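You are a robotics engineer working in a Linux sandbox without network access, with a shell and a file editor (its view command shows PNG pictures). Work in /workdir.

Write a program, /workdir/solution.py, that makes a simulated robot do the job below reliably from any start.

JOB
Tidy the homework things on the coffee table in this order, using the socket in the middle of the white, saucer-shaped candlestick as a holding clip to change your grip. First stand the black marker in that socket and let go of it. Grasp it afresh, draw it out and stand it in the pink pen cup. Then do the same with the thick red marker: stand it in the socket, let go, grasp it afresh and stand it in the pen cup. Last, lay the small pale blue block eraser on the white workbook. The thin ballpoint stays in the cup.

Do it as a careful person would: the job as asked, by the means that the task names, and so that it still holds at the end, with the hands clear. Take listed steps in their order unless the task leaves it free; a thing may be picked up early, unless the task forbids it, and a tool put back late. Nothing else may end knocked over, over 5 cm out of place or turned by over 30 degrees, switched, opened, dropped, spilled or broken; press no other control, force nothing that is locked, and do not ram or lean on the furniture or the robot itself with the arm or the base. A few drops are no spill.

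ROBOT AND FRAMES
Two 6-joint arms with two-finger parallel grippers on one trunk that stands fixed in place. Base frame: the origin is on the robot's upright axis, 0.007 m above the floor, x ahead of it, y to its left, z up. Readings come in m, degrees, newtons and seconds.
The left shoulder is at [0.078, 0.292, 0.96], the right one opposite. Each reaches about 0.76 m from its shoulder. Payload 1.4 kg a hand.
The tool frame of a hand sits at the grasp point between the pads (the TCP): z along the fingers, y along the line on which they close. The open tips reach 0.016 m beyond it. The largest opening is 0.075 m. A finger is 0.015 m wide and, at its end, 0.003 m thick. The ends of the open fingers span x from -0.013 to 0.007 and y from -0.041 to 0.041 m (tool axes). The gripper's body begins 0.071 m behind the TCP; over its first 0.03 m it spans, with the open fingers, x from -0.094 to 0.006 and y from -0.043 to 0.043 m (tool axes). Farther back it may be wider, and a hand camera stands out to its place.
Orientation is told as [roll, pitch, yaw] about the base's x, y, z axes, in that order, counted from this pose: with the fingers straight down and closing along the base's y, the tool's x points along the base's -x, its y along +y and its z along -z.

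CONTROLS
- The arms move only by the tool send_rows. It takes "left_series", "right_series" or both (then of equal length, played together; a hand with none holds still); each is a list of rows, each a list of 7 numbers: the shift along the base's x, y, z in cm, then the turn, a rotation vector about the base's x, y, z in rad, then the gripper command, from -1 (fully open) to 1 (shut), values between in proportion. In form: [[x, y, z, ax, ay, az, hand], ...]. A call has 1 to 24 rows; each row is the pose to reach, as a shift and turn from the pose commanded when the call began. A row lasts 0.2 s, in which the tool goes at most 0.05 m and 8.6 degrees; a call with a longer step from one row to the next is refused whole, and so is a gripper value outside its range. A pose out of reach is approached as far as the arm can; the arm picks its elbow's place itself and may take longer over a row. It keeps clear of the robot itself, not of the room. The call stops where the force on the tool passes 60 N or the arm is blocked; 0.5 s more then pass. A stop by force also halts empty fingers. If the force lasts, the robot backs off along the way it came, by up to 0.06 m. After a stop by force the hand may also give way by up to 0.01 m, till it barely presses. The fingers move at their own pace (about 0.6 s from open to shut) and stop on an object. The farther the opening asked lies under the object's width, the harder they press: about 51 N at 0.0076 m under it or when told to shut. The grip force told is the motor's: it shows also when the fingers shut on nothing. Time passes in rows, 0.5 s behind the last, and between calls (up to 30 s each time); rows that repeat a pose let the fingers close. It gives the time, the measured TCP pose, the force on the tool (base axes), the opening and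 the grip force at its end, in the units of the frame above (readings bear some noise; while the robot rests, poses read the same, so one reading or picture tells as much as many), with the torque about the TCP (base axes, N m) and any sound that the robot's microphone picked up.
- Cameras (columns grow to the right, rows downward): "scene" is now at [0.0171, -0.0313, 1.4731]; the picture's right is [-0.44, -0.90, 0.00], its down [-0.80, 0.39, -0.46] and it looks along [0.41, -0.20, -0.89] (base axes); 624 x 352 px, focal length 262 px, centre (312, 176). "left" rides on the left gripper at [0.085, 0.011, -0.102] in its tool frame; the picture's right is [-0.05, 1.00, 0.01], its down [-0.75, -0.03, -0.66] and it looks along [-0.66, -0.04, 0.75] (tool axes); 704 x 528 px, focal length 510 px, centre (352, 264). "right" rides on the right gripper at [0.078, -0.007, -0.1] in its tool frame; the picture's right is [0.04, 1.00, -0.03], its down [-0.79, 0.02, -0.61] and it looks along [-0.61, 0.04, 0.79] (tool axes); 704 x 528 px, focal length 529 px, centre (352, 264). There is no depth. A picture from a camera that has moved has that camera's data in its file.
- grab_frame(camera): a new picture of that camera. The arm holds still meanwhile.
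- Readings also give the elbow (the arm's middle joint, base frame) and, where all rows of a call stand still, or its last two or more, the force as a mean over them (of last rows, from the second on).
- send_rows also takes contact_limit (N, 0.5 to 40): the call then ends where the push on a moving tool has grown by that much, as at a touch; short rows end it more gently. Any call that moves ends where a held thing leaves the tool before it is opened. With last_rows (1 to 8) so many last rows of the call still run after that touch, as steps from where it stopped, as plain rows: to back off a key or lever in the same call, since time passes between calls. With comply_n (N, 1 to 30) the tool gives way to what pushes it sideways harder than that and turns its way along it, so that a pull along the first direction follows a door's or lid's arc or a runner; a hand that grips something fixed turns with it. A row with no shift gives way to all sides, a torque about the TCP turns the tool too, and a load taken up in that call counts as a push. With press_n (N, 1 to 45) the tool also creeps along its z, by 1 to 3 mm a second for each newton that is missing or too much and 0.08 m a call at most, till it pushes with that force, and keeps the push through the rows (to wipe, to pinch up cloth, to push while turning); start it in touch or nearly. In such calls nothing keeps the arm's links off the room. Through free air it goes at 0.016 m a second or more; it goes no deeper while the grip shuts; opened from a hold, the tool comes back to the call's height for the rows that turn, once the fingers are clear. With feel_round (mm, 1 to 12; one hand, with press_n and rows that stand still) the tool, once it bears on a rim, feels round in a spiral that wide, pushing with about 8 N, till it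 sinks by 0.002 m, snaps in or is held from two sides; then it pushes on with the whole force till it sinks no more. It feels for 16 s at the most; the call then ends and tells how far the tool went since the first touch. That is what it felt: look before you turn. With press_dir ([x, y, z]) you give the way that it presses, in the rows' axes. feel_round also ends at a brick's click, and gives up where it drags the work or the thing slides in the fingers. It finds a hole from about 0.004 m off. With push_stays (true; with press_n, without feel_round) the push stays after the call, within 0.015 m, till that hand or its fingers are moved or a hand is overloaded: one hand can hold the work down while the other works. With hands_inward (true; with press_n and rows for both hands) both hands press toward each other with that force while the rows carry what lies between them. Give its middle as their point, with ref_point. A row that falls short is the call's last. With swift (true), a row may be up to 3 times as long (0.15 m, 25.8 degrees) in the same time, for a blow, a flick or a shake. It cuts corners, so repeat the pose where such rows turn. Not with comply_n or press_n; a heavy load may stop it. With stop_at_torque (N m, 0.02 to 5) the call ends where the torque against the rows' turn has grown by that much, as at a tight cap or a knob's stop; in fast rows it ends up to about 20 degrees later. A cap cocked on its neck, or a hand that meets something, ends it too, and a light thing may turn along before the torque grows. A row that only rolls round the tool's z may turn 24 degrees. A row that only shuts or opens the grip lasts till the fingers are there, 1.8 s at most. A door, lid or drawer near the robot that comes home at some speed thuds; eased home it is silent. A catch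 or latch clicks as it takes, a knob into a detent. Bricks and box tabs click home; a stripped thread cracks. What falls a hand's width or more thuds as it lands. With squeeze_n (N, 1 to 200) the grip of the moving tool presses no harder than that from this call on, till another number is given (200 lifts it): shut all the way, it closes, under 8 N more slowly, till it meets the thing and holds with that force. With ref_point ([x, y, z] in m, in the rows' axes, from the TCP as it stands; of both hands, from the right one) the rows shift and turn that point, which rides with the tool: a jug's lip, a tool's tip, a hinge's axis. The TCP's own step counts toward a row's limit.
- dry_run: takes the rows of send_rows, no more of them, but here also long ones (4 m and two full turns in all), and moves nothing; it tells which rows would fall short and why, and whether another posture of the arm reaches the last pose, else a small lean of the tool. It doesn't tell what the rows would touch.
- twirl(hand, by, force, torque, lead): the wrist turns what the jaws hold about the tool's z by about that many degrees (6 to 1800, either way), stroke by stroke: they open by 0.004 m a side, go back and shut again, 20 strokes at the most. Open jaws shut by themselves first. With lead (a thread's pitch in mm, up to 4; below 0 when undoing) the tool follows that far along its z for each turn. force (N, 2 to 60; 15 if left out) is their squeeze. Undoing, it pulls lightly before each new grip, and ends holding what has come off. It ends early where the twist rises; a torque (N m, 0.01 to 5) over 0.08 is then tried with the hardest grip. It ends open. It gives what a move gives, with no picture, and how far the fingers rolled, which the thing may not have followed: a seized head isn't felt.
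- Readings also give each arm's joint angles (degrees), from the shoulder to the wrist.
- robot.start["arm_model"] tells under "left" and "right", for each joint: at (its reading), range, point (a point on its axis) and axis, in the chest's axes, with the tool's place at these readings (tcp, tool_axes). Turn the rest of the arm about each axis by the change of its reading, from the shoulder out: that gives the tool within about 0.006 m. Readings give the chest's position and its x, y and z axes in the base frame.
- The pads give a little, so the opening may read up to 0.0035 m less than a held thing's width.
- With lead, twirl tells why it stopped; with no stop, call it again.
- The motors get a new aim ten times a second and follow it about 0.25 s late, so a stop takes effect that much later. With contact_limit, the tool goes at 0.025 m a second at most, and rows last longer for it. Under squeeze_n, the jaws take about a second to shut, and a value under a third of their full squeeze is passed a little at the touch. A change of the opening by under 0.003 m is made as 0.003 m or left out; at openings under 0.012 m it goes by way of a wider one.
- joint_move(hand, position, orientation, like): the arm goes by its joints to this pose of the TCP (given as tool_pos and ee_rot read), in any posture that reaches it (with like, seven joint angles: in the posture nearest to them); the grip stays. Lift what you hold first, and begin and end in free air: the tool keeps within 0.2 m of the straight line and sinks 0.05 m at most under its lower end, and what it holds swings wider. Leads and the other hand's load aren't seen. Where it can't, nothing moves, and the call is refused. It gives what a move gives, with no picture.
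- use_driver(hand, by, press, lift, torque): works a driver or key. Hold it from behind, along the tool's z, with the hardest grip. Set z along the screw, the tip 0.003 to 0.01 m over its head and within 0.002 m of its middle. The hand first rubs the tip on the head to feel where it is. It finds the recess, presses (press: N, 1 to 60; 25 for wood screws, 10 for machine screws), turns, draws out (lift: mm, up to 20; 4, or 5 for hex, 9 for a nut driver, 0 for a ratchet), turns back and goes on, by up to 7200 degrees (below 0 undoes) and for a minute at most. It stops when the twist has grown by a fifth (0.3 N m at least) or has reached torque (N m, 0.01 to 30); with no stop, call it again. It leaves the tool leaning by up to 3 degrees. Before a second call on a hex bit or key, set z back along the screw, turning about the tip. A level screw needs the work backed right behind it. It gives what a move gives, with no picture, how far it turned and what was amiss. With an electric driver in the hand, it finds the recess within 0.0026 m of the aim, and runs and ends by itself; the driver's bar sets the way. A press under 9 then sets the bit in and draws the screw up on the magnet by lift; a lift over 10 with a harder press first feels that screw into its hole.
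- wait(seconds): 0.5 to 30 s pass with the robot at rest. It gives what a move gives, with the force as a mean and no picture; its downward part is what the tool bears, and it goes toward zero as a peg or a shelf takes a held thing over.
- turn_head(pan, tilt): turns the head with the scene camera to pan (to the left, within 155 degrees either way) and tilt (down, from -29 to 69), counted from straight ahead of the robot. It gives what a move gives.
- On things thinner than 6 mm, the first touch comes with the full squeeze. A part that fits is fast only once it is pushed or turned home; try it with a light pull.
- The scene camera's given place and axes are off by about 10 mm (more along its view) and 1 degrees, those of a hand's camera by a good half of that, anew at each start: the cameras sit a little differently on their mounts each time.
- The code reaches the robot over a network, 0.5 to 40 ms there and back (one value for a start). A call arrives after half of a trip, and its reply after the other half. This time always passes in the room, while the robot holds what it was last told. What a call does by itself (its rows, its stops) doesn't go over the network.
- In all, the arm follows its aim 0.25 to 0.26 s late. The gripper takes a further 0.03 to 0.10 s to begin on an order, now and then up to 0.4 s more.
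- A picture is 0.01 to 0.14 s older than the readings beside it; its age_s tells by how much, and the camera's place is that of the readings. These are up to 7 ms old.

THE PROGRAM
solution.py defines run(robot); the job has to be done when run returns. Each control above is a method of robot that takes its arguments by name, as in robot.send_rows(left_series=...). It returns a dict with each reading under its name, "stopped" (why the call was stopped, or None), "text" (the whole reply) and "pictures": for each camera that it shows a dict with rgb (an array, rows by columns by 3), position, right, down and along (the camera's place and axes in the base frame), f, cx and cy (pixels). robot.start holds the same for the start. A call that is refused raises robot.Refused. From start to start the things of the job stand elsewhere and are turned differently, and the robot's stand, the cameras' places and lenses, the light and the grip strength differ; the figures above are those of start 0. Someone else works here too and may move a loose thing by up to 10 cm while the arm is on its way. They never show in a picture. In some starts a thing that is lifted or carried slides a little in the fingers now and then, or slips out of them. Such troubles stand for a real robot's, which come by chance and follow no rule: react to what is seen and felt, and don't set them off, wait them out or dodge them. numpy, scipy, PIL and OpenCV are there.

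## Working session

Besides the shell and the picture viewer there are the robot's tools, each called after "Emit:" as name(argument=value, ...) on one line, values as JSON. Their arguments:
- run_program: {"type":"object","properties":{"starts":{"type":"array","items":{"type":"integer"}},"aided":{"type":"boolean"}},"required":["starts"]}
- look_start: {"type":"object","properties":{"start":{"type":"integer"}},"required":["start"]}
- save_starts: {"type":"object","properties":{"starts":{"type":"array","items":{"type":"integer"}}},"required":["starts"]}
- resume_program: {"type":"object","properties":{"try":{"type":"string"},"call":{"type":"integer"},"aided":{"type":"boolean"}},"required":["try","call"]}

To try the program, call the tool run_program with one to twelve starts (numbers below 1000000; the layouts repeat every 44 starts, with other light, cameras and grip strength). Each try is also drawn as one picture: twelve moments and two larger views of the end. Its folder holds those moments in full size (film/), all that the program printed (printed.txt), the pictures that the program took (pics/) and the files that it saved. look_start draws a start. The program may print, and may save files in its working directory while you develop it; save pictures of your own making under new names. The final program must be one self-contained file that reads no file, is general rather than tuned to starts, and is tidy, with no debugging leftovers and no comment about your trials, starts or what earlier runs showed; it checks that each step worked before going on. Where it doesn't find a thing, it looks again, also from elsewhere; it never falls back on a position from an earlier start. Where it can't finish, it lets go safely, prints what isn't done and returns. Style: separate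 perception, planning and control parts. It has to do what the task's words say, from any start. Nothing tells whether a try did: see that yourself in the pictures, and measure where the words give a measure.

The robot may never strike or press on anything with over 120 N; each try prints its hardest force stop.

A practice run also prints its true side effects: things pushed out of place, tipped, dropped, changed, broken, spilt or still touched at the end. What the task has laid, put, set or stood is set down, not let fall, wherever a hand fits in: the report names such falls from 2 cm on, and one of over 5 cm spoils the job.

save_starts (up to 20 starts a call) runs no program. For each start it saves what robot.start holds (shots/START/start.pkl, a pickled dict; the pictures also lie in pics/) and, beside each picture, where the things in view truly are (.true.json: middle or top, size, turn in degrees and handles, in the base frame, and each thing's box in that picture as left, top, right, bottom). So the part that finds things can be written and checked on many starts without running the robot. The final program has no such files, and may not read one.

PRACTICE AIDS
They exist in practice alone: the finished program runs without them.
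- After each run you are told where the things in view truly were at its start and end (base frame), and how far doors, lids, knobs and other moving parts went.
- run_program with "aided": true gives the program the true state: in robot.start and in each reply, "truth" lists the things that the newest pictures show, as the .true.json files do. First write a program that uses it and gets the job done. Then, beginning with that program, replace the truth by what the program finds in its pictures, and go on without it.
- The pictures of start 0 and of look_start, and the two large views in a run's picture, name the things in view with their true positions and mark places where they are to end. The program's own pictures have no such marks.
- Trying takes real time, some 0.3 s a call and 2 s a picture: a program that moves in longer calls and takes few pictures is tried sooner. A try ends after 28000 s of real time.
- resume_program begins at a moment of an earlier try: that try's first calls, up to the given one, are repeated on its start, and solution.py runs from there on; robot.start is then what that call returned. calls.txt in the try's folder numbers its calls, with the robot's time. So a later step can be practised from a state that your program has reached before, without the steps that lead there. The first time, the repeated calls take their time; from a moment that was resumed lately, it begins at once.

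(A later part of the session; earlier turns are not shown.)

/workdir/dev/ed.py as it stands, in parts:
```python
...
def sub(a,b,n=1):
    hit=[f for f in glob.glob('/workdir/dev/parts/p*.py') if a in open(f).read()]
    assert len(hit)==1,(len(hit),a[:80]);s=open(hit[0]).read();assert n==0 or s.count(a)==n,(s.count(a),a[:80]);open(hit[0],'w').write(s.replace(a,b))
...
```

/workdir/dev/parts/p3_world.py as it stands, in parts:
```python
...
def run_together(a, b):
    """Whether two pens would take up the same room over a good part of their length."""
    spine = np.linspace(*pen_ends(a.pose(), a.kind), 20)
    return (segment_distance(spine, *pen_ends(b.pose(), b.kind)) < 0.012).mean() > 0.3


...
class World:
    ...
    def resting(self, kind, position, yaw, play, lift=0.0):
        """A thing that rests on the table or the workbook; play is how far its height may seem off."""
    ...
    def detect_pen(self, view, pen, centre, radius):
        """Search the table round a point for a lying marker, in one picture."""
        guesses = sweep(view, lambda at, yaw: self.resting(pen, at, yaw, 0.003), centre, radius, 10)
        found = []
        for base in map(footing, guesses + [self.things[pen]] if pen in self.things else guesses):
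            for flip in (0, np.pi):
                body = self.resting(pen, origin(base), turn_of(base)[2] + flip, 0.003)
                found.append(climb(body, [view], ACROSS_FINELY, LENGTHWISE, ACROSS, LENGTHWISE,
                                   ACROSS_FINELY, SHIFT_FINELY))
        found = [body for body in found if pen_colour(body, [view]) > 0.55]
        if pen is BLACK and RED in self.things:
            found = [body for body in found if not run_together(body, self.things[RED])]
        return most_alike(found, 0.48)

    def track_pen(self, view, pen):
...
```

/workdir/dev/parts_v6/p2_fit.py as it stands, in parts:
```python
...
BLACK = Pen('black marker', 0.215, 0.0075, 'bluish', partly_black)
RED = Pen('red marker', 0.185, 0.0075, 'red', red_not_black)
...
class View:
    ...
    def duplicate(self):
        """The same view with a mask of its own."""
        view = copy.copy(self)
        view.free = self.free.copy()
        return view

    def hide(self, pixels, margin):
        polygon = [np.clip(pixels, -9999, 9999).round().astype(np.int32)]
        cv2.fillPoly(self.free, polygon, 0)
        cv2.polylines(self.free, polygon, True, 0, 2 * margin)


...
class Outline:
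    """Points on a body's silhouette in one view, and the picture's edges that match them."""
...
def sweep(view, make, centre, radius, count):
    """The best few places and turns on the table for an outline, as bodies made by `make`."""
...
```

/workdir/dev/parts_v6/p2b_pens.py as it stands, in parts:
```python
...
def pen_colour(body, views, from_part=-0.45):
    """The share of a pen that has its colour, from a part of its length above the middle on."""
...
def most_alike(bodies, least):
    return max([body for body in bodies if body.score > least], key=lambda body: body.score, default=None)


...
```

```bash
cd /workdir/dev && cat > e24.py <<'EOF'
from ed import *
sub('''        guesses = sweep(view, lambda at, yaw: self.resting(pen, at, yaw, 0.003), centre, radius, 10)
        found = []
''','''        rival, rest = self.things.get(RED) if pen is BLACK else None, view.duplicate()
        if rival:
            rest.hide(Outline(rival, view).pixels, margin=4)
        guesses = sweep(rest, lambda at, yaw: self.resting(pen, at, yaw, 0.003), centre, radius, 10)
        found = []
''')
sub('''        found = [body for body in found if pen_colour(body, [view]) > 0.55]
        if pen is BLACK and RED in self.things:
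            found = [body for body in found if not run_together(body, self.things[RED])]
        return most_alike(found, 0.48)
''','''        found = [body for body in found if pen_colour(body, [view]) > 0.55]
        return most_alike([body for body in found if not (rival and run_together(body, rival))], 0.48)
''')
EOF
python3 e24.py && ./build.sh && python3 lint.py; cat devtail.py; cat parts/p4_plan.py
```

```text
local reddish b
local any_colour g
local any_colour b
default never given linearise step
default never given cup_stances count
local pose view
default never given persist setbacks
default never given deliver attempts
local log s
2310 lines; >110: 21 max 221


# ---- dev only
import pickle, time, traceback
LOG, TRACE = [], []
class Tap:
    def __init__(s, robot):
        s.r, s.start, s.Refused = robot, robot.start, robot.Refused
        s.log('start', {}, robot.start)
    def log(s, name, k, r):
        LOG.append((name, k, {**r, 'pictures': {c: {a: b for a, b in p.items() if a != 'rgb'} for c, p in r.get('pictures', {}).items()}}))
    def __getattr__(s, name):
        def call(**k):
            _flush()
            r = getattr(s.r, name)(**k); s.log(name, k, r); return r
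        return call
def _short(a):
    if isinstance(a, Kind): return a.name
    if isinstance(a, Arm): return a.side
    if isinstance(a, Body): return '%s:%.2f' % (a.kind.name, getattr(a, 'score', -1))
    if isinstance(a, (float, np.floating)): return '%.4f' % a
    if isinstance(a, (bool, np.bool_, str)) or a is None: return str(a)
    if isinstance(a, tuple): return ' '.join(filter(None, map(_short, a)))
    if isinstance(a, np.ndarray) and a.shape == (3,): return str(a.round(2))
    return ''
DEPTH = [0]
def _trace(owner, name):
    f = owner[name] if isinstance(owner, dict) else getattr(owner, name)
    def g(*a, **k):
        i = len(TRACE); TRACE.append('%3d %s%s(%s)' % (len(LOG) - 1, ' ' * DEPTH[0], name, _short(a))); DEPTH[0] += 1
        try:
            r = f(*a, **k); TRACE[i] += ' -> ' + _short(r) if r is not None or name.startswith('detect') else ''; return r
        except Setback as e:
            TRACE[i] += ' !! %s' % e; raise
        finally: DEPTH[0] -= 1
    owner.__setitem__(name, g) if isinstance(owner, dict) else setattr(owner, name, g)
for _o, _ns in ((Job, [n for n in vars(Job) if n[0] != '_' and n != 'run']), (Scout, 'survey check find find_standing locate glance see_on_paper'.split()), (World, [n for n in vars(World) if n[:5] in ('detec', 'track')]),
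                (Arm, ['touch_down', 'grasp']), (globals(), ['plan_pick', 'plan_relay', 'plan_regrasp', 'measure_held'])):
    for _n in _ns: _trace(_o, _n)
VIEWS, PEND, JOB, PRIOR = [], [], [], {}
def _flush():
    while PEND and JOB:
        a, v, i = PEND.pop(); W = JOB[0].world
        if not i: continue
        th = {k.name: (b.pose(), b.carrier is W.table) for k, b in W.things.items()}
        VIEWS.append(dict(i=i, v=v, done=False, side=a.side, q=v.joints, prior=a.load and PRIOR[a.side], load=a.load and (a.load.kind.name, a.load.local()), f=v.focal, opening=v.opening, esize=ERASER.size.value,
                          npic=sum(len(r['pictures']) for _, _, r in LOG[1:i + 1])))
        for o in VIEWS:
            if not o['done']: o.update(cam=o['v'].camera(), tool=o['v'].tool(), h=W.table.height(), things=th, done=a.calibration.done)
def _wrap(owner, name, after):
    f = getattr(owner, name)
    def g(s, *a, **k):
        r = f(s, *a, **k); after(s, r); return r
    setattr(owner, name, g)
_wrap(Arm, 'look', lambda s, v: PEND.append((s, v, len(LOG) - 1)))
_wrap(Arm, 'grasp', lambda s, r: PRIOR.__setitem__(s.side, (s.load.local(), len(LOG) - 1)))
_wrap(Job, '__init__', lambda s, r: JOB.append(s))
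_run = run
def run(robot):
    try: _run(Tap(robot))
    except Exception: print(traceback.format_exc()[-700:])
    finally:
        _flush(); pickle.dump([{k: v for k, v in o.items() if k != 'v'} for o in VIEWS], open('views.pkl', 'wb'))
        pickle.dump(LOG, open('log.pkl', 'wb')); open('trace.txt', 'w').write('\n'.join(TRACE) + '\n')
        import resource; open('use.txt', 'w').write('%d MB %d s\n' % (resource.getrusage(0).ru_maxrss // 1024, time.process_time()))


# ======================================================================================
# Planning, 1: free space, routes and viewpoints
# ======================================================================================

RANDOM = np.random.default_rng(0)
FINGERS_DOWN = turn(np.pi * Y)
FINGERTIP = np.array([0.005, 0.0, 0.0155])
ENOUGH = 0.012  # clearance or reach margin beyond which a plan gets no better
EXPLORED_RADIUS, CLUTTER_HEIGHT = 0.25, 0.15  # farther from the known things, others may stand

# The hand as balls (x, y, z, radius) in mm; a finger's y counts from its pad. Fingertips and
# loads are meant to touch things, so their balls are smaller by ENOUGH.
FINGER_BALLS = np.array([(2, 1.5, 13, -10), (0, 3, -2, -8), (-16, 3, -2, -8), (0, 6, -22, 4),
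                         (-34, 5, -24, 5), (-2, 11, -48, 13), (-32, 9, -50, 13), (-60, 6, -48, 12),
                         (-85, 6, -60, 13), (-4, 13, -72, 14), (-45, 10, -72, 14)]) / 1000
BODY_BALLS = np.array([(x, y, -88, 24) for x in (-76, -44, -12) for y in (-25, 25)]
                      + [(-44, 0, z, 43) for z in (-115, -155, -190)] + [(40, 0, -115, 18)]) / 1000
WRIST_MOTOR = np.array([(-45, 0, 0), (-72, 0, 0), (-50, 0, -40)]) / 1000  # in the flange's axes
LINK_RADIUS = 0.04


class Space:
    """The room that one arm has, with its present load and a given opening."""

    def __init__(self, arm, world, opening=None, without=(), loaded=True, other_stays=False):
        self.linkage, self.floor = arm.linkage(), world.table.height()
        self.explored = KDTree(np.reshape(world.supported + list(world.last_place.values()), (-1, 3))[:, :2])
        self.capsules = world.capsules(without) + [(0 * Z, 0.85 * Z, 0.09)]
        self.capsules.append((*(np.outer([-0.4, 0.4], Y) + [STAND_EDGE_X - 0.03, 0, STAND_Z - 0.06]), 0.045))
        joints = arm.other.joints() if other_stays else parked(arm.other.side)
        other = [origin(f) for f in arm.other.linkage().frames(joints)[1:]]
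        self.capsules += [(a, b, 0.065) for a, b in zip(other, other[1:])]
        finger = FINGER_BALLS + [0, (arm.opening if opening is None else opening) / 2, 0, 0]
        balls = [finger, finger * [1, -1, 1, 1], BODY_BALLS, np.r_[origin(arm.mount()), 0.022]]
        load = arm.load
        self.leeway = 0.07 if load else 0.4
        if load and loaded:
            extent = load.kind.extent()
            spine = np.outer(np.linspace(-0.5, 0.5, 15), np.eye(3)[extent.argmax()] * np.ptp(extent))
            middle = (load.kind.corners.min(0) + load.kind.corners.max(0)) / 2
            balls.append(np.c_[place(load.local(), spine + middle), np.full(15, extent.min() / 2 - ENOUGH)])
        self.balls = np.vstack(balls)

    def clearance(self, q):
        _, elbow, wrist, flange, tool = self.linkage.frames(q)
        forearm = np.linspace(origin(elbow), origin(wrist), 5, axis=-2)
        centres = np.concatenate([place(tool, self.balls[:, :3]), place(flange, WRIST_MOTOR), forearm], -2)
        height = centres[..., 2] - self.floor
        explored = EXPLORED_RADIUS - self.explored.query(centres[..., :2])[0]
        distance = np.clip(explored, height - CLUTTER_HEIGHT, height)
        for a, b, radius in self.capsules:
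            distance = np.minimum(distance, segment_distance(centres, a, b) - radius)
        return (distance - np.r_[self.balls[:, 3], [LINK_RADIUS] * 8]).min(-1)

    def ease(self, *stages, enough=ENOUGH):
        """For stacks of tool poses: the least of reach margin and clearance over the stages."""
        def least(*stages):
            joints = [self.linkage.joints(poses) for poses in stages]
            ease = np.min([np.minimum(self.linkage.margin(q) * 2, enough) for q in joints], 0)
            for q in joints:
                hopeful = ease > -0.001
                if hopeful.any():
                    ease[hopeful] = np.minimum(ease[hopeful], self.clearance(q[hopeful]))
            return ease

        return in_batches(least, *(poses.reshape(-1, 4, 4) for poses in stages)).reshape(stages[0].shape[:-2])

    def route(self, start, goal):
        """Joint waypoints of a short way that keeps well clear, and its least clearance."""
        best = np.linspace(start, goal, 4)
        for count, spread in ((1, 0), (120, 1.0), (60, 0.4), (60, 0.2)):
            paths = np.repeat(best[None], count, 0)
            if spread == 1.0:
                paths[1:, 1:3] = start + times(RANDOM.uniform([0, 0.6], [0.4, 1], (count - 1, 2)), goal - start)
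                paths[1:, 1:3] += times(RANDOM.uniform(0, 1, (count - 1, 2)), np.array([0, -35, 25, 10, 0, 0]) * DEG)
            noise = RANDOM.normal(0, np.array([5, 7, 9, 9, 6, 6]) * DEG, (count - 1, 2, 6))
            paths[1:, 1:3] += spread * noise * RANDOM.uniform(0.1, 1, (count - 1, 1, 1))
            q = np.linspace(paths[:, :-1], paths[:, 1:], 10, axis=2).reshape(count, -1, 6)
            steps = norm(np.gradient(q, axis=1) * [0.5, 0.5, 0.4, 0.25, 0.2, 0.12])
            clearance = self.clearance(q)
            tight = np.maximum(0.055 - clearance, 0) / 0.02
            strained = np.maximum(0.004 - self.linkage.margin(q), 0) / 0.002
            hand = origin(self.linkage.tool(q))
            astray = np.maximum(segment_distance(hand, hand[0, 0], hand[0, -1]) - self.leeway, 0) / 0.03
            cost = (steps * (1 + tight ** 4 + strained ** 2 + astray ** 2)).sum(1)
            best, least = paths[cost.argmin()], clearance[cost.argmin()].min()
            if count == 1 and cost[0] < 1.1 * steps.sum():
                break
        return best[1:], least


def viewpoints(arm, world, points, distances, tilts, count=5000):
    """Reachable joint poses whose picture would show the points.

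    Gives the joints, the camera poses and the share of the points in plain view.
    """
    view = arm.blank_view()
    roomy = cv2.erode(view.free, np.ones((25, 25)), borderValue=0)
    middle = (points.min(0) + points.max(0)) / 2
    lean = times(np.tan(RANDOM.uniform(*tilts, count) * DEG), heading(RANDOM.uniform(0, 7, count)))
    ray = unit(lean - Z)
    aim = view.rays(view.centre + RANDOM.uniform([-110, -190], [110, 10], (count, 2)))
    cameras = (shift(middle - times(RANDOM.uniform(*distances, count), ray)) @ swing(-Z, ray) @ FINGERS_DOWN
               @ turn(times(RANDOM.uniform(-np.pi, np.pi, count), Z)) @ swing(aim, Z))
    tools = cameras @ inverse(arm.mount())
    usable = Space(arm, world).ease(tools, enough=0.05) > 0.03
    cameras, tools = cameras[usable], tools[usable]
    if not len(tools):
        raise OutOfSight('no viewpoint is in reach')
    shown = sample(roomy, view.pixels(place(inverse(cameras), points)), cv2.INTER_NEAREST) > 0
    if CUP in world.things:
        cup = world.things[CUP].position()
        sight = np.linspace(points[None], origin(cameras)[:, None], 12)
        behind = (segment_distance(sight, cup + 0.03 * Z, cup + 0.1 * Z) < 0.05).any(0)
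        shown &= ~behind | (norm((points - cup) * LEVEL) < 0.07) & (points[:, 2] > cup[2] + 0.04)
    return arm.joints_for(tools), cameras, shown.mean(-1)


def outskirts(body):
    """Points on and just round a resting thing: what a good picture of it shows."""
    base = footing(body)
    corners = place(inverse(base), body.corners())
    low, high = corners.min(0) - 0.015 * LEVEL, corners.max(0) + 0.015 * LEVEL
    return place(base, np.stack(grid(*[np.linspace(*ends) for ends in zip(low, high, (4, 3, 2))]), -1))


def plan_view(arm, world, points, distances=(0.22, 0.42), tilts=(0, 35), unlike=()):
    """Joints for a near, steep view of the points, from another side than the views `unlike`."""
    q, cameras, shown = viewpoints(arm, world, points, distances, tilts)
    offset = origin(cameras) - points.mean(0)
    merit = 6 * shown - 3 * norm(offset) + 3 * unit(offset)[:, 2] - 0.12 * norm(q - arm.joints())
    novelty = 0.35
    for view in unlike:
        novelty = np.minimum(novelty, norm(unit(offset) - unit(origin(view.camera()) - points.mean(0))))
    return q[(merit + 4 * novelty).argmax()]


def plan_calibration(arm, world, count):
    """Views of the candlestick and the cup from postures that differ as much as possible."""
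    points = np.vstack([world.things[CANDLESTICK].corners()[::2], world.things[CUP].corners()[::8]])
    q, _, shown = viewpoints(arm, world, points, (0.25, 0.48), (0, 42), count=12000)
    q = q[shown >= min(0.9, np.quantile(shown, 0.7))]
    chosen = [q[norm(q - arm.joints()).argmin()]]
    while len(chosen) < count:
        gaps = norm((q[:, None] - chosen) * [1.5, 1.5, 1.2, 1, 1, 0.45]).min(1)
        chosen.append(q[gaps.argmax()])
    tours = np.array([[chosen[0], *rest] for rest in itertools.permutations(chosen[1:])])
    return tours[abs(np.diff(tours, axis=1)).max(-1).sum(1).argmin()]


def parked(side):
    return np.array([SIDES[side] * 48, 22, 108, 38, 0, 0]) * DEG


# ======================================================================================
# Planning, 2: grips and places
# ======================================================================================

class Grips:
    """Tool poses in a thing's frame, how much each is disliked, and each one's ease later on."""

    def __init__(self, poses, dislike):
        self.poses, self.dislike = poses, dislike
        self.later = {side: np.full(len(poses), ENOUGH) for side in SIDES}


def pen_grip(height, slant, pad):
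    """The tool's pose on a pen that rises along z from the origin; slant 0 is from above."""
    return shift(times(height, Z)) @ turn(times(np.pi - slant, Y)) @ turn(np.pi * Z) @ shift(-pad)


def lying_grips(pen, end, height, slant, bank):
    """Grips on a lying pen, in its footing; height counts from the plain (1) or cap end (-1)."""
    pad = FINGERTIP - pen.radius * (times(np.cos(slant), X) + times(np.sin(slant), Z))
    upright = pen_grip(height, slant, pad)
    lying = turn(times((1 - end) * np.pi / 2, Z)) @ pen.rest @ shift(-pen.length / 2 * Z)
    return lying @ turn(times(bank, Z)) @ upright, upright


def socket_stances(world):
    """Poses for the lower end of a pen in the socket, and how much each is disliked."""
    leans = np.vstack([0 * X] + [tilt * DEG * heading(np.arange(6) * 60 * DEG) for tilt in (3, 6)])
    lean, spin = grid(np.arange(len(leans)), np.arange(0, 360, 6) * DEG)
    floor = world.things[CANDLESTICK].position() + SOCKET_FLOOR * Z
    return shift(floor) @ turn(leans[lean]) @ turn(times(spin, Z)), 0.05 * norm(leans[lean])


def socket_ease(space, tools):
    return space.ease(tools, shift(0.1 * Z) @ tools, shift(0.025 * Z) @ tools @ shift(-0.05 * Z))


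def plan_socket_stance(arm, world):
    """How to stand the held marker in the socket, counted from the candlestick's middle."""
    stances, dislike = socket_stances(world)
    tools = stances @ arm.load.grip()
    ease = socket_ease(Space(arm, world, 0.06, loaded=False), tools)
    merit = ease - dislike - 0.0005 * abs(arm.joints_for(tools)[:, 5])
    return shift(-world.things[CANDLESTICK].position()) @ stances[merit.argmax()]


def grips_for_socket(arms, world, pen):
    """Grips on a lying marker from which the hand can turn it upright and see its lower end."""
    heights = np.arange(pen.length - 0.095, pen.length - 0.044, 0.01)
    slants = np.arange(50, 81, 6) * DEG
    bank, height, slant = grid(np.array([-9, 0, 9]) * DEG, heights, slants)
    poses, upright = lying_grips(pen, 1, height, slant, bank)
    grips = Grips(poses, 0.012 * abs(bank) + 0.03 * (slant - 63 * DEG) ** 2
                  + 0.04 * abs(height - heights[1]))
    stances, dislike = socket_stances(world)
    for side, arm in arms.items():
        space = Space(arm, world, 0.06, without=[pen])
        tools = stances @ upright[:len(heights) * len(slants), None]
        grips.later[side] = np.tile((socket_ease(space, tools) - dislike).max(1), 3)
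    return grips


def grips_for_carrying(kind):
    """Grips from above on a lying marker, or on the eraser by its sides or by its ends."""
    if kind is ERASER:
        way, slant, bank = grid(np.arange(8), np.arange(-48, 49, 12) * DEG, np.arange(-18, 19, 9) * DEG)
        yaw, off = np.c_[grid([0, np.pi], [-0.014, 0, 0.014]), grid([-np.pi / 2, np.pi / 2], 0)][:, way]
        by_ends = way >= 6
        bank = np.where(by_ends, 0.4 * bank, bank)
        poses = (shift(0.007 * Z + times(off, X)) @ turn(times(yaw, Z)) @ turn(times(bank, X))
                 @ turn(times(slant, Y)) @ FINGERS_DOWN @ shift([0.002, 0, -0.015]))
        return Grips(poses, 0.15 * abs(off) + 0.004 * abs(slant) + 0.016 * abs(bank) + 0.003 * by_ends)
    end, off, slant = grid([1, -1], np.arange(-0.045, 0.061, 0.015), np.arange(39, 100, 5) * DEG)
    return Grips(lying_grips(kind, end, kind.length / 2 + off, slant, 0)[0],
                 0.04 * abs(off) + 0.008 * (slant - 75 * DEG) ** 2)


def lowering_ease(space, tools):
    return space.ease(tools, shift(0.05 * Z) @ tools)


def workbook_spots(world):
    """Footings for the eraser well inside the workbook, and how much each is disliked."""
    x, y, yaw = grid(np.linspace(-0.09, 0.09, 7), np.linspace(-0.05, 0.05, 5), np.arange(0, 360, 20) * DEG)
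    spots = shift(np.c_[x, y, 0 * x + WORKBOOK.extent()[2]]) @ turn(times(yaw, Z))
    return footing(world.things[WORKBOOK]) @ spots, 0.06 * np.hypot(x, 1.5 * y)


def grips_for_workbook(arms, world):
    grips = grips_for_carrying(ERASER)
    spots, dislike = workbook_spots(world)
    for side, arm in arms.items():
        space = Space(arm, world, 0.045, without=[ERASER, WORKBOOK])
        grips.later[side] = (lowering_ease(space, spots[::5] @ grips.poses[:, None]) - dislike[::5]).max(1)
    return grips


def plan_laying(arm, world, spots, dislike, without=()):
    """The best (merit, footing, grip) to lay the load down at one of these footings."""
    grips = [arm.load.kind.rest @ turn(roll * Z) @ inverse(arm.load.local()) for roll in (0, np.pi)]
    grip = min(grips, key=lambda grip: grip[2, 2])
    ease = lowering_ease(Space(arm, world, arm.opening + 0.02, without, loaded=False), spots @ grip)
    merit = ease - dislike - 0.0005 * norm(arm.joints_for(spots @ grip) - arm.joints())
    return merit.max(), spots[merit.argmax()], grip


def pick_opening(world, kind, grip):
    """Wide for tolerance, but narrow where the fingers lean sideways or pass close to a neighbour."""
    if kind is ERASER:
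        return np.where(abs(grip[..., 0, 1]) > 0.5, FULLY_OPEN, 0.045)
    middle = world.things[kind].position()
    gap = min(segment_distance(middle, a, b) - radius for a, b, radius in world.capsules([kind]))
    wide = np.minimum(2 * gap - 0.014, 0.036 - 0.05 * abs(grip[..., 2, 1]))
    return (np.maximum(wide, 0.023) + 0.025 * abs(grip[..., 0, 1])).round(3)


def pick_merits(arm, world, kind, footings, grips):
    """For each footing and grip, how good it is to pick the thing up so with this arm."""
    later, openings = grips.later[arm.side], pick_opening(world, kind, grips.poses)
    merits = np.full((len(footings), len(later)), -1.0)
    for opening in np.unique(openings[later > 0]):
        these = (later > 0) & (openings == opening)
        ease = lowering_ease(Space(arm, world, opening, without=[kind]), footings[:, None] @ grips.poses[these])
        merits[:, these] = np.minimum(ease, later[these]) + 0.2 * (ease + later[these] - 2 * ENOUGH)
    return merits - grips.dislike - 0.001 * (not arm.calibration.done)


def plan_pick(arms, world, kind, grips):
    """The best (merit, arm, grip) for a thing as it lies."""
    here = footing(world.things[kind])[None]
    options = [(pick_merits(arm, world, kind, here, grips)[0], arm) for arm in arms.values()]
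    merits, arm = max(options, key=lambda option: option[0].max())
    return merits.max(), arm, grips.poses[merits.argmax()]


def room_at(world, kind, footings):
    """How far the other things are from the middle line of one that lies at these footings."""
    spine = place(footings, np.outer(np.linspace(-0.5, 0.5, 11), kind.extent().max() * X) + 0.008 * Z)
    return np.min([segment_distance(spine, a, b) - r for a, b, r in world.capsules([kind])], (0, 2))


def askew(world, kind, grips, skew, bank):
    """These grips with the hand rolled round the pen, and turned so that the shutting fingers turn the pen."""
    pivots = shift(origin(grips.poses) * X + origin(kind.rest))
    turns = pivots @ turn(skew * Z) @ turn(bank * X) @ inverse(pivots)
    cramped = np.maximum(0.025 - room_at(world, kind, footing(world.things[kind]) @ turns), 0)
    return Grips(turns @ grips.poses, grips.dislike + 0.008 * abs(skew) + 0.1 * bank ** 2 + cramped * bool(skew))


def free_spots(world, kind, count):
    """Footings clear of the other things, between places where the table is known to bear."""
    borne = np.vstack([world.supported, world.things[CANDLESTICK].corners()])
    hull = cv2.convexHull(borne[:, :2].astype(np.float32))
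    tries = RANDOM.uniform(hull.min((0, 1)), hull.max((0, 1)), (30 * count, 2))
    inside = np.array([cv2.pointPolygonTest(hull, tuple(p), True) for p in tries]) > 0.005
    centres = np.c_[tries[inside], np.full(inside.sum(), world.table.height())]
    spots = shift(centres) @ turn(times(RANDOM.uniform(-np.pi, np.pi, len(centres)), Z))
    room = room_at(world, kind, spots)
    roomy = np.argsort(-np.minimum(room, 0.025), kind='stable')[:count]
    return spots[roomy], room[roomy]


def plan_relay(arms, world, kind, grips):
    """How to lay a thing on its way to where one of the wanted grips is in reach.

    Gives the merit, the arm, the grip to pick with, and the footing and grip to lay with.
    """
    spots, room = free_spots(world, kind, 250 if kind is ERASER else 700)
    carrying = grips_for_carrying(kind)
    turns = zip(*grid(np.arange(-40, 41, 8) * DEG, np.arange(-14, 15, 7) * DEG))
    picking = [carrying] if kind is ERASER else [askew(world, kind, carrying, *angles) for angles in turns]
    here = np.array([[pick_merits(arm, world, kind, footing(world.things[kind])[None], way)[0] for way in picking]
                     for arm in arms.values()])
    there = np.array([pick_merits(arm, world, kind, spots, carrying) for arm in arms.values()])
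    there = np.minimum(there, room[:, None] - 0.012)
    onward = np.max([pick_merits(arm, world, kind, spots, grips) for arm in arms.values()], (0, 2))[:, None]
    second_leg = np.minimum(there, np.minimum(there, onward).max(1, keepdims=True)).max((0, 2))[:, None]
    onward = np.maximum(onward, second_leg - 0.005) + 0.03 * np.minimum(room[:, None] - 0.05, 0)
    stages = np.broadcast_arrays(here.max(1, keepdims=True), there, onward)
    merits = 0.8 * np.min(stages, 0) + 0.2 * np.mean(stages, 0)
    side, spot, grip = np.unravel_index(merits.argmax(), merits.shape)
    way = picking[here[side, :, grip].argmax()]
    return merits.max(), list(arms.values())[side], way.poses[grip], spots[spot], carrying.poses[grip]


def cup_stances(world, pen, count=6):
    """Poses for a pen's lower end in the cup, clear of wall and other pens, and their dislike."""
    foot_way, foot_out, top_way, top_out = grid(np.arange(12) * 30 * DEG, [0.003, 0.007, 0.0105],
                                                np.arange(18) * 20 * DEG, [0.005, 0.011, 0.017])
    foot = times(foot_out, heading(foot_way)) + CUP_FLOOR * Z
    lean = unit(times(top_out, heading(top_way)) + CUP_TOP * Z - foot)
    stances = shift(world.things[CUP].position() + foot) @ swing(Z, lean)
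    spine = place(stances, np.outer(np.linspace(0.006, 0.23, 30), Z))
    room = np.minimum(CUP_FLOOR_RADIUS + 0.002 - foot_out, CUP_TOP_RADIUS - 0.01 - top_out) - pen.radius
    for other in world.pens_in(CUP):
        distance = segment_distance(spine, *pen_ends(other.pose(), other.kind)).min(1)
        room = np.minimum(room, distance - pen.radius - other.kind.radius)
    dislike = 0.01 * np.arccos(lean[:, 2]) - room
    best = [np.where(top_way == way, dislike, 1).argmin() for way in np.unique(top_way)]
    best = sorted(best, key=lambda i: dislike[i])[:count]
    stance, spin = grid(best, np.arange(0, 360, 12) * DEG)
    return stances[stance] @ turn(times(spin, Z)), 1.5 * (dislike[stance] - dislike.min())


CUP_HOVER = CUP_TOP + 0.025


def cup_ease(arm, world, pen, stances, grip):
    space = Space(arm, world, 0.035, without=[pen, CUP], loaded=False)
    return space.ease(stances @ shift(CUP_HOVER * Z) @ grip, stances @ grip)


def plan_cup_stance(arm, world):
    """How to stand the held marker in the cup, counted from the cup's middle."""
    stances, dislike = cup_stances(world, arm.load.kind)
    ease = cup_ease(arm, world, arm.load.kind, stances, arm.load.grip())
    merit = ease - dislike - 0.0005 * norm(arm.joints_for(stances @ arm.load.grip()) - arm.joints())
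    return shift(-world.things[CUP].position()) @ stances[merit.argmax()]


def lower_end(body):
    """The frame at a standing pen's lower end, with z up along the pen."""
    low, high = pen_ends(body.pose(), body.kind)
    return shift(low) @ swing(Z, unit(high - low))


def plan_regrasp(arms, world, pen):
    """The best (merit, arm, grip) near the top of the pen in the socket, with the cup in mind."""
    slants = np.array([-55, -40, -25, -12, 0, 10, 20, 32, 44, 56, 66]) * DEG
    hides_end = np.exp(-((slants - 38 * DEG) / (14 * DEG)) ** 2) + 1.2 * (slants < 0)
    upright = pen_grip(pen.length - 0.026 + 0 * slants, slants, np.array([-0.004, 0, 0.004]))
    grips = turn(times(np.arange(0, 360, 10) * DEG, Z)) @ upright[:, None]
    foot = lower_end(world.things[pen])
    stances, dislike = cup_stances(world, pen)
    options = []
    for arm in arms.values():
        later = (cup_ease(arm, world, pen, stances, upright[:, None]) - dislike).max(1)[:, None]
        space = Space(arm, world, 0.045, without=[pen])
        now = space.ease(foot @ grips, foot @ grips @ shift(-0.06 * Z), shift(origin(foot) + 0.06 * Z) @ grips)
        twist = norm(arm.joints_for(foot @ grips)[..., 4:])
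        merits = (0.8 * np.minimum(now, later) + 0.1 * (now + later) - 0.0005 * twist
                  - (0.005 * hides_end + 0.001 * abs(slants - 10 * DEG))[:, None]
                  - 0.002 * (not arm.calibration.done))
        options.append((merits.max(), arm, grips.reshape(-1, 4, 4)[merits.argmax()]))
    return max(options, key=lambda option: option[0])
```

Emit:
run_program(starts=[943,712,41,61,621,1001,1047,1093,1139,1185,1231,1277], aided=true)

```text
start 943: the program ran to its end; ended at 674 s after 406 calls; force stops 0; side effects: candlestick2 was pushed out of place; pen cup was pushed out of place; picture: runs/023_start943/film.png
truly, at the start (base frame, m): marker middle [0.284, 0.011, 0.451], turned -89.0 degrees; white candlestick top [0.434, 0.292, 0.449], turned 1.0 degrees; marker middle [0.278, 0.08, 0.451], turned -89.0 degrees; eraser middle [0.268, 0.136, 0.456], turned -25.0 degrees; workbook middle [0.406, -0.169, 0.451], turned -159.0 degrees; ballpoint pen middle [0.477, 0.133, 0.531], turned -90.0 degrees; pen cup middle [0.457, 0.132, 0.507], turned -89.0 degrees; enamel candlestick middle [0.446, 0.292, 0.461], turned 1.0 degrees; coffee table middle [0.445, 0.152, 0.223], turned -91.0 degrees; glass middle [0.607, 0.539, 0.509], turned -89.0 degrees
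truly, at the end (base frame, m): marker middle [0.577, 0.2, 0.555], turned -146.0 degrees; white candlestick top [0.481, 0.197, 0.449], turned 23.0 degrees; marker middle [0.564, 0.183, 0.541], turned -52.0 degrees; eraser middle [0.409, -0.168, 0.47], turned -70.0 degrees; workbook middle [0.406, -0.169, 0.451], turned -159.0 degrees; glass middle [0.607, 0.539, 0.509], turned -89.0 degrees
Trying again: the candlestick is not seen where it was.
Trying again: the left arm was held up on its way.
Trying again: the left arm was held up on its way.
Trying again: the candlestick is not seen where it was.
Trying again: the black marker did not go down to the bottom of the cup.

start 712: the program ran to its end; ended at 552 s after 332 calls; force stops 0; side effects: none; picture: runs/023_start712/film.png
truly, at the start (base frame, m): marker middle [0.413, -0.077, 0.427], turned -89.0 degrees; white candlestick top [0.549, 0.15, 0.424], turned 1.0 degrees; marker middle [0.41, -0.102, 0.427], turned -89.0 degrees; eraser middle [0.426, 0.057, 0.433], turned -45.0 degrees; workbook middle [0.566, -0.33, 0.426], turned 39.0 degrees; ballpoint pen middle [0.597, -0.031, 0.506], turned -89.0 degrees; enamel candlestick middle [0.561, 0.15, 0.437], turned 1.0 degrees; pen cup middle [0.577, -0.032, 0.482], turned -88.0 degrees
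truly, at the end (base frame, m): marker middle [0.581, -0.02, 0.531], turned -31.0 degrees; white candlestick top [0.552, 0.149, 0.424], turned 2.0 degrees; pen cup top [0.578, -0.033, 0.423], turned -88.0 degrees; marker middle [0.56, -0.03, 0.511], turned -157.0 degrees; eraser middle [0.57, -0.33, 0.447], turned -92.0 degrees; workbook middle [0.568, -0.33, 0.426], turned 39.0 degrees

start 41: the program ran to its end; ended at 899 s after 607 calls; force stops 0; side effects: none; picture: runs/023_start41/film.png
truly, at the start (base frame, m): marker middle [0.46, -0.065, 0.448], turned -87.0 degrees; white candlestick top [0.601, 0.219, 0.445], turned 3.0 degrees; marker middle [0.452, 0.003, 0.448], turned -87.0 degrees; eraser middle [0.46, 0.078, 0.453], turned 103.0 degrees; workbook middle [0.654, -0.263, 0.447], turned 146.0 degrees; enamel candlestick middle [0.613, 0.22, 0.457], turned 3.0 degrees; pen cup middle [0.624, 0.045, 0.503], turned 140.0 degrees; coffee table middle [0.616, 0.08, 0.219], turned -89.0 degrees
truly, at the end (base frame, m): marker middle [0.599, 0.038, 0.551], turned 116.0 degrees; white candlestick top [0.579, 0.226, 0.445], turned 2.0 degrees; marker middle [0.63, 0.055, 0.537], turned 77.0 degrees; eraser middle [0.632, -0.245, 0.467], turned 96.0 degrees; workbook middle [0.655, -0.263, 0.447], turned 146.0 degrees
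Trying again: the black marker did not go into the socket.

start 61: the program ran to its end; ended at 821 s after 480 calls; force stops 0; side effects: none; picture: runs/023_start61/film.png
truly, at the start (base frame, m): marker middle [0.271, -0.114, 0.433], turned -94.0 degrees; white candlestick top [0.427, 0.103, 0.43], turned -4.0 degrees; marker middle [0.266, -0.138, 0.433], turned -94.0 degrees; eraser middle [0.29, -0.008, 0.438], turned -13.0 degrees; workbook middle [0.465, -0.359, 0.432], turned 18.0 degrees; ballpoint pen middle [0.419, -0.027, 0.512], turned 72.0 degrees; pen cup middle [0.438, -0.032, 0.488], turned 72.0 degrees; enamel candlestick middle [0.44, 0.102, 0.443], turned -4.0 degrees; coffee table middle [0.426, -0.037, 0.214], turned -95.0 degrees
truly, at the end (base frame, m): marker middle [0.433, -0.046, 0.537], turned -152.0 degrees; white candlestick top [0.425, 0.098, 0.43], turned -4.0 degrees; pen cup top [0.438, -0.032, 0.429], turned 72.0 degrees; marker middle [0.429, -0.022, 0.522], turned -175.0 degrees; eraser middle [0.466, -0.36, 0.452], turned -52.0 degrees; workbook middle [0.465, -0.359, 0.432], turned 18.0 degrees
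Trying again: the black marker slipped out of the fingers.

start 621: the program ran to its end; ended at 589 s after 339 calls; force stops 0; side effects: none; picture: runs/023_start621/film.png
truly, at the start (base frame, m): marker middle [0.325, 0.062, 0.429], turned -88.0 degrees; white candlestick top [0.457, 0.294, 0.427], turned 2.0 degrees; marker middle [0.323, 0.038, 0.429], turned -88.0 degrees; eraser middle [0.354, 0.241, 0.434], turned -16.0 degrees; workbook middle [0.49, -0.188, 0.428], turned -149.0 degrees; enamel candlestick middle [0.469, 0.294, 0.439], turned 2.0 degrees; ballpoint pen middle [0.503, 0.137, 0.508], turned -88.0 degrees; pen cup middle [0.484, 0.135, 0.484], turned -88.0 degrees; glass middle [0.617, 0.527, 0.486], turned -88.0 degrees; coffee table middle [0.471, 0.154, 0.211], turned -89.0 degrees
truly, at the end (base frame, m): marker middle [0.484, 0.148, 0.533], turned 104.0 degrees; white candlestick top [0.458, 0.295, 0.427], turned 3.0 degrees; marker middle [0.484, 0.126, 0.518], turned 34.0 degrees; eraser middle [0.49, -0.188, 0.448], turned -179.0 degrees; workbook middle [0.49, -0.188, 0.428], turned -149.0 degrees

start 1001: the program ran to its end; ended at 451 s after 286 calls; force stops 0; side effects: none; picture: runs/023_start1001/film.png
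truly, at the start (base frame, m): marker middle [0.274, -0.345, 0.452], turned -131.0 degrees; white candlestick top [0.535, -0.265, 0.449], turned -41.0 degrees; marker middle [0.279, -0.32, 0.452], turned -131.0 degrees; eraser middle [0.358, -0.185, 0.456], turned -147.0 degrees; workbook middle [0.311, -0.667, 0.451], turned -125.0 degrees; ballpoint pen middle [0.45, -0.396, 0.531], turned 37.0 degrees; pen cup middle [0.463, -0.411, 0.507], turned 38.0 degrees; coffee table middle [0.45, -0.377, 0.226], turned -132.0 degrees; enamel candlestick middle [0.544, -0.273, 0.461], turned -41.0 degrees
truly, at the end (base frame, m): marker middle [0.486, -0.396, 0.554], turned 17.0 degrees; white candlestick top [0.535, -0.264, 0.449], turned -41.0 degrees; marker middle [0.455, -0.42, 0.541], turned -69.0 degrees; eraser middle [0.314, -0.666, 0.47], turned 125.0 degrees; workbook middle [0.311, -0.667, 0.451], turned -125.0 degrees; ballpoint pen middle [0.45, -0.397, 0.531], turned 36.0 degrees; pen cup middle [0.463, -0.411, 0.507], turned 38.0 degrees
Trying again: the workbook is not seen where it was.

start 1047: the program ran to its end; ended at 553 s after 326 calls; force stops 0; side effects: none; picture: runs/023_start1047/film.png
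truly, at the start (base frame, m): marker middle [0.393, 0.025, 0.451], turned -96.0 degrees; white candlestick top [0.563, 0.238, 0.449], turned -6.0 degrees; marker middle [0.383, 0.049, 0.451], turned -96.0 degrees; eraser middle [0.383, 0.206, 0.457], turned -52.0 degrees; workbook middle [0.545, -0.263, 0.45], turned -3.0 degrees; ballpoint pen middle [0.561, 0.054, 0.53], turned 72.0 degrees; enamel candlestick middle [0.576, 0.237, 0.461], turned -6.0 degrees; pen cup middle [0.58, 0.049, 0.506], turned 73.0 degrees; coffee table middle [0.556, 0.098, 0.225], turned -98.0 degrees
truly, at the end (base frame, m): marker middle [0.589, 0.077, 0.554], turned 52.0 degrees; white candlestick top [0.563, 0.238, 0.449], turned -6.0 degrees; marker middle [0.575, 0.039, 0.54], turned 47.0 degrees; eraser middle [0.544, -0.261, 0.471], turned -114.0 degrees; workbook middle [0.545, -0.263, 0.45], turned -3.0 degrees; round speaker power key middle [0.213, -0.817, 0.484], slid to -0.0 (shut 0.0, open 0.002)
truly, parts that move: round speaker power key slides from 0 (shut) to 2 (open) mm: -0 at the start, -0 to -0 on the way, -0 at the end

start 1093: the program ran to its end; ended at 501 s after 300 calls; force stops 0; side effects: none; picture: runs/023_start1093/film.png
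truly, at the start (base frame, m): marker middle [0.379, -0.081, 0.462], turned -97.0 degrees; white candlestick top [0.568, 0.178, 0.46], turned -7.0 degrees; marker middle [0.383, -0.011, 0.462], turned -97.0 degrees; eraser middle [0.394, 0.125, 0.468], turned 43.0 degrees; workbook middle [0.524, -0.245, 0.462], turned 173.0 degrees; pen cup middle [0.574, -0.005, 0.517], turned 99.0 degrees; enamel candlestick middle [0.58, 0.177, 0.472], turned -7.0 degrees; coffee table middle [0.559, 0.038, 0.231], turned -98.0 degrees
truly, at the end (base frame, m): marker middle [0.545, -0.005, 0.565], turned 13.0 degrees; white candlestick top [0.569, 0.178, 0.46], turned -7.0 degrees; marker middle [0.582, 0.004, 0.551], turned -31.0 degrees; eraser middle [0.532, -0.246, 0.482], turned 3.0 degrees; workbook middle [0.525, -0.244, 0.462], turned 173.0 degrees

start 1139: the program ran to its end; ended at 572 s after 349 calls; force stops 0; side effects: none; picture: runs/023_start1139/film.png
truly, at the start (base frame, m): marker middle [0.44, -0.066, 0.433], turned -90.0 degrees; white candlestick top [0.581, 0.162, 0.431], turned 0.0 degrees; marker middle [0.437, -0.09, 0.433], turned -90.0 degrees; eraser middle [0.424, 0.009, 0.439], turned -19.0 degrees; workbook middle [0.608, -0.315, 0.433], turned -95.0 degrees; ballpoint pen middle [0.622, 0.003, 0.512], turned -90.0 degrees; pen cup middle [0.602, 0.002, 0.488], turned -90.0 degrees; enamel candlestick middle [0.593, 0.162, 0.443], turned 0.0 degrees; coffee table middle [0.59, 0.022, 0.214], turned -91.0 degrees
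truly, at the end (base frame, m): marker middle [0.603, -0.014, 0.537], turned -10.0 degrees; white candlestick top [0.584, 0.16, 0.431], turned 0.0 degrees; marker middle [0.604, 0.014, 0.522], turned 104.0 degrees; eraser middle [0.612, -0.316, 0.453], turned -85.0 degrees; workbook middle [0.609, -0.315, 0.433], turned -95.0 degrees
Trying again: the fingers did not shut on the red marker.

start 1185: the program ran to its end; ended at 795 s after 414 calls; force stops 0; side effects: the hand isn't clear of stand eraser; picture: runs/023_start1185/film.png
truly, at the start (base frame, m): marker middle [0.46, -0.065, 0.448], turned -87.0 degrees; marker middle [0.452, 0.003, 0.448], turned -87.0 degrees; eraser middle [0.46, 0.078, 0.453], turned 103.0 degrees; workbook middle [0.654, -0.263, 0.447], turned 146.0 degrees; ballpoint pen middle [0.612, 0.03, 0.527], turned 140.0 degrees; pen cup middle [0.624, 0.045, 0.503], turned 140.0 degrees; enamel candlestick middle [0.613, 0.22, 0.457], turned 3.0 degrees; coffee table middle [0.616, 0.08, 0.219], turned -89.0 degrees
truly, at the end (base frame, m): marker middle [0.601, 0.059, 0.551], turned 114.0 degrees; white candlestick top [0.6, 0.219, 0.445], turned 3.0 degrees; pen cup top [0.626, 0.045, 0.444], turned 140.0 degrees; eraser middle [0.454, 0.078, 0.453], turned 103.0 degrees; workbook middle [0.654, -0.263, 0.447], turned 146.0 degrees; coffee table middle [0.616, 0.08, 0.219], turned -89.0 degrees; pen cup middle [0.626, 0.045, 0.503], turned 140.0 degrees; enamel candlestick middle [0.613, 0.22, 0.457], turned 3.0 degrees
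Trying again: the black marker is not seen where it was.
Trying again: the fingers did not get down beside the eraser.
Trying again: the fingers did not get down beside the eraser.
Trying again: the fingers did not get down beside the eraser.
Trying again: the eraser is not seen where it was.
Trying again: the fingers did not get down beside the eraser.
Trying again: the eraser is not seen where it was.
Not done, as the fingers did not get down beside the eraser: lay the eraser on the workbook.
The hands are not drawn back, as the right arm was held up on its way.

start 1231: the program did not end by itself; ended at 508 s after 300 calls; force stops 0; side effects: none; picture: runs/023_start1231/film.png
truly, at the start (base frame, m): marker middle [0.302, -0.089, 0.447], turned -88.0 degrees; white candlestick top [0.447, 0.194, 0.445], turned 2.0 degrees; marker middle [0.294, -0.02, 0.447], turned -88.0 degrees; eraser middle [0.294, 0.159, 0.453], turned 58.0 degrees; workbook middle [0.539, -0.294, 0.447], turned -74.0 degrees; ballpoint pen middle [0.469, 0.029, 0.526], turned 24.0 degrees; pen cup middle [0.478, 0.012, 0.502], turned 24.0 degrees; enamel candlestick middle [0.46, 0.195, 0.457], turned 2.0 degrees; coffee table middle [0.46, 0.055, 0.218], turned -90.0 degrees
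truly, at the end (base frame, m): marker middle [0.491, 0.017, 0.551], turned 17.0 degrees; white candlestick top [0.449, 0.194, 0.445], turned 2.0 degrees; marker middle [0.467, 0.005, 0.536], turned -104.0 degrees; eraser middle [0.294, 0.159, 0.453], turned 58.0 degrees; workbook middle [0.539, -0.294, 0.447], turned -74.0 degrees
Trying again: the red marker is not seen where it was.

start 1277: the program ran to its end; ended at 687 s after 372 calls; force stops 0; side effects: none; picture: runs/023_start1277/film.png
truly, at the start (base frame, m): marker middle [0.292, -0.146, 0.448], turned -84.0 degrees; white candlestick top [0.416, 0.093, 0.446], turned 16.0 degrees; marker middle [0.277, -0.124, 0.448], turned -84.0 degrees; eraser middle [0.321, 0.049, 0.453], turned -20.0 degrees; workbook middle [0.541, -0.413, 0.448], turned 17.0 degrees; ballpoint pen middle [0.43, -0.046, 0.527], turned -11.0 degrees; pen cup middle [0.427, -0.066, 0.503], turned -11.0 degrees; enamel candlestick middle [0.428, 0.097, 0.458], turned 16.0 degrees; coffee table middle [0.436, -0.04, 0.221], turned -86.0 degrees
truly, at the end (base frame, m): marker middle [0.426, -0.089, 0.546], turned -176.0 degrees; white candlestick top [0.415, 0.093, 0.446], turned 16.0 degrees; pen cup top [0.428, -0.066, 0.445], turned -11.0 degrees; marker middle [0.417, -0.059, 0.537], turned -165.0 degrees; eraser middle [0.542, -0.413, 0.467], turned -94.0 degrees; workbook middle [0.541, -0.413, 0.448], turned 17.0 degrees
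```

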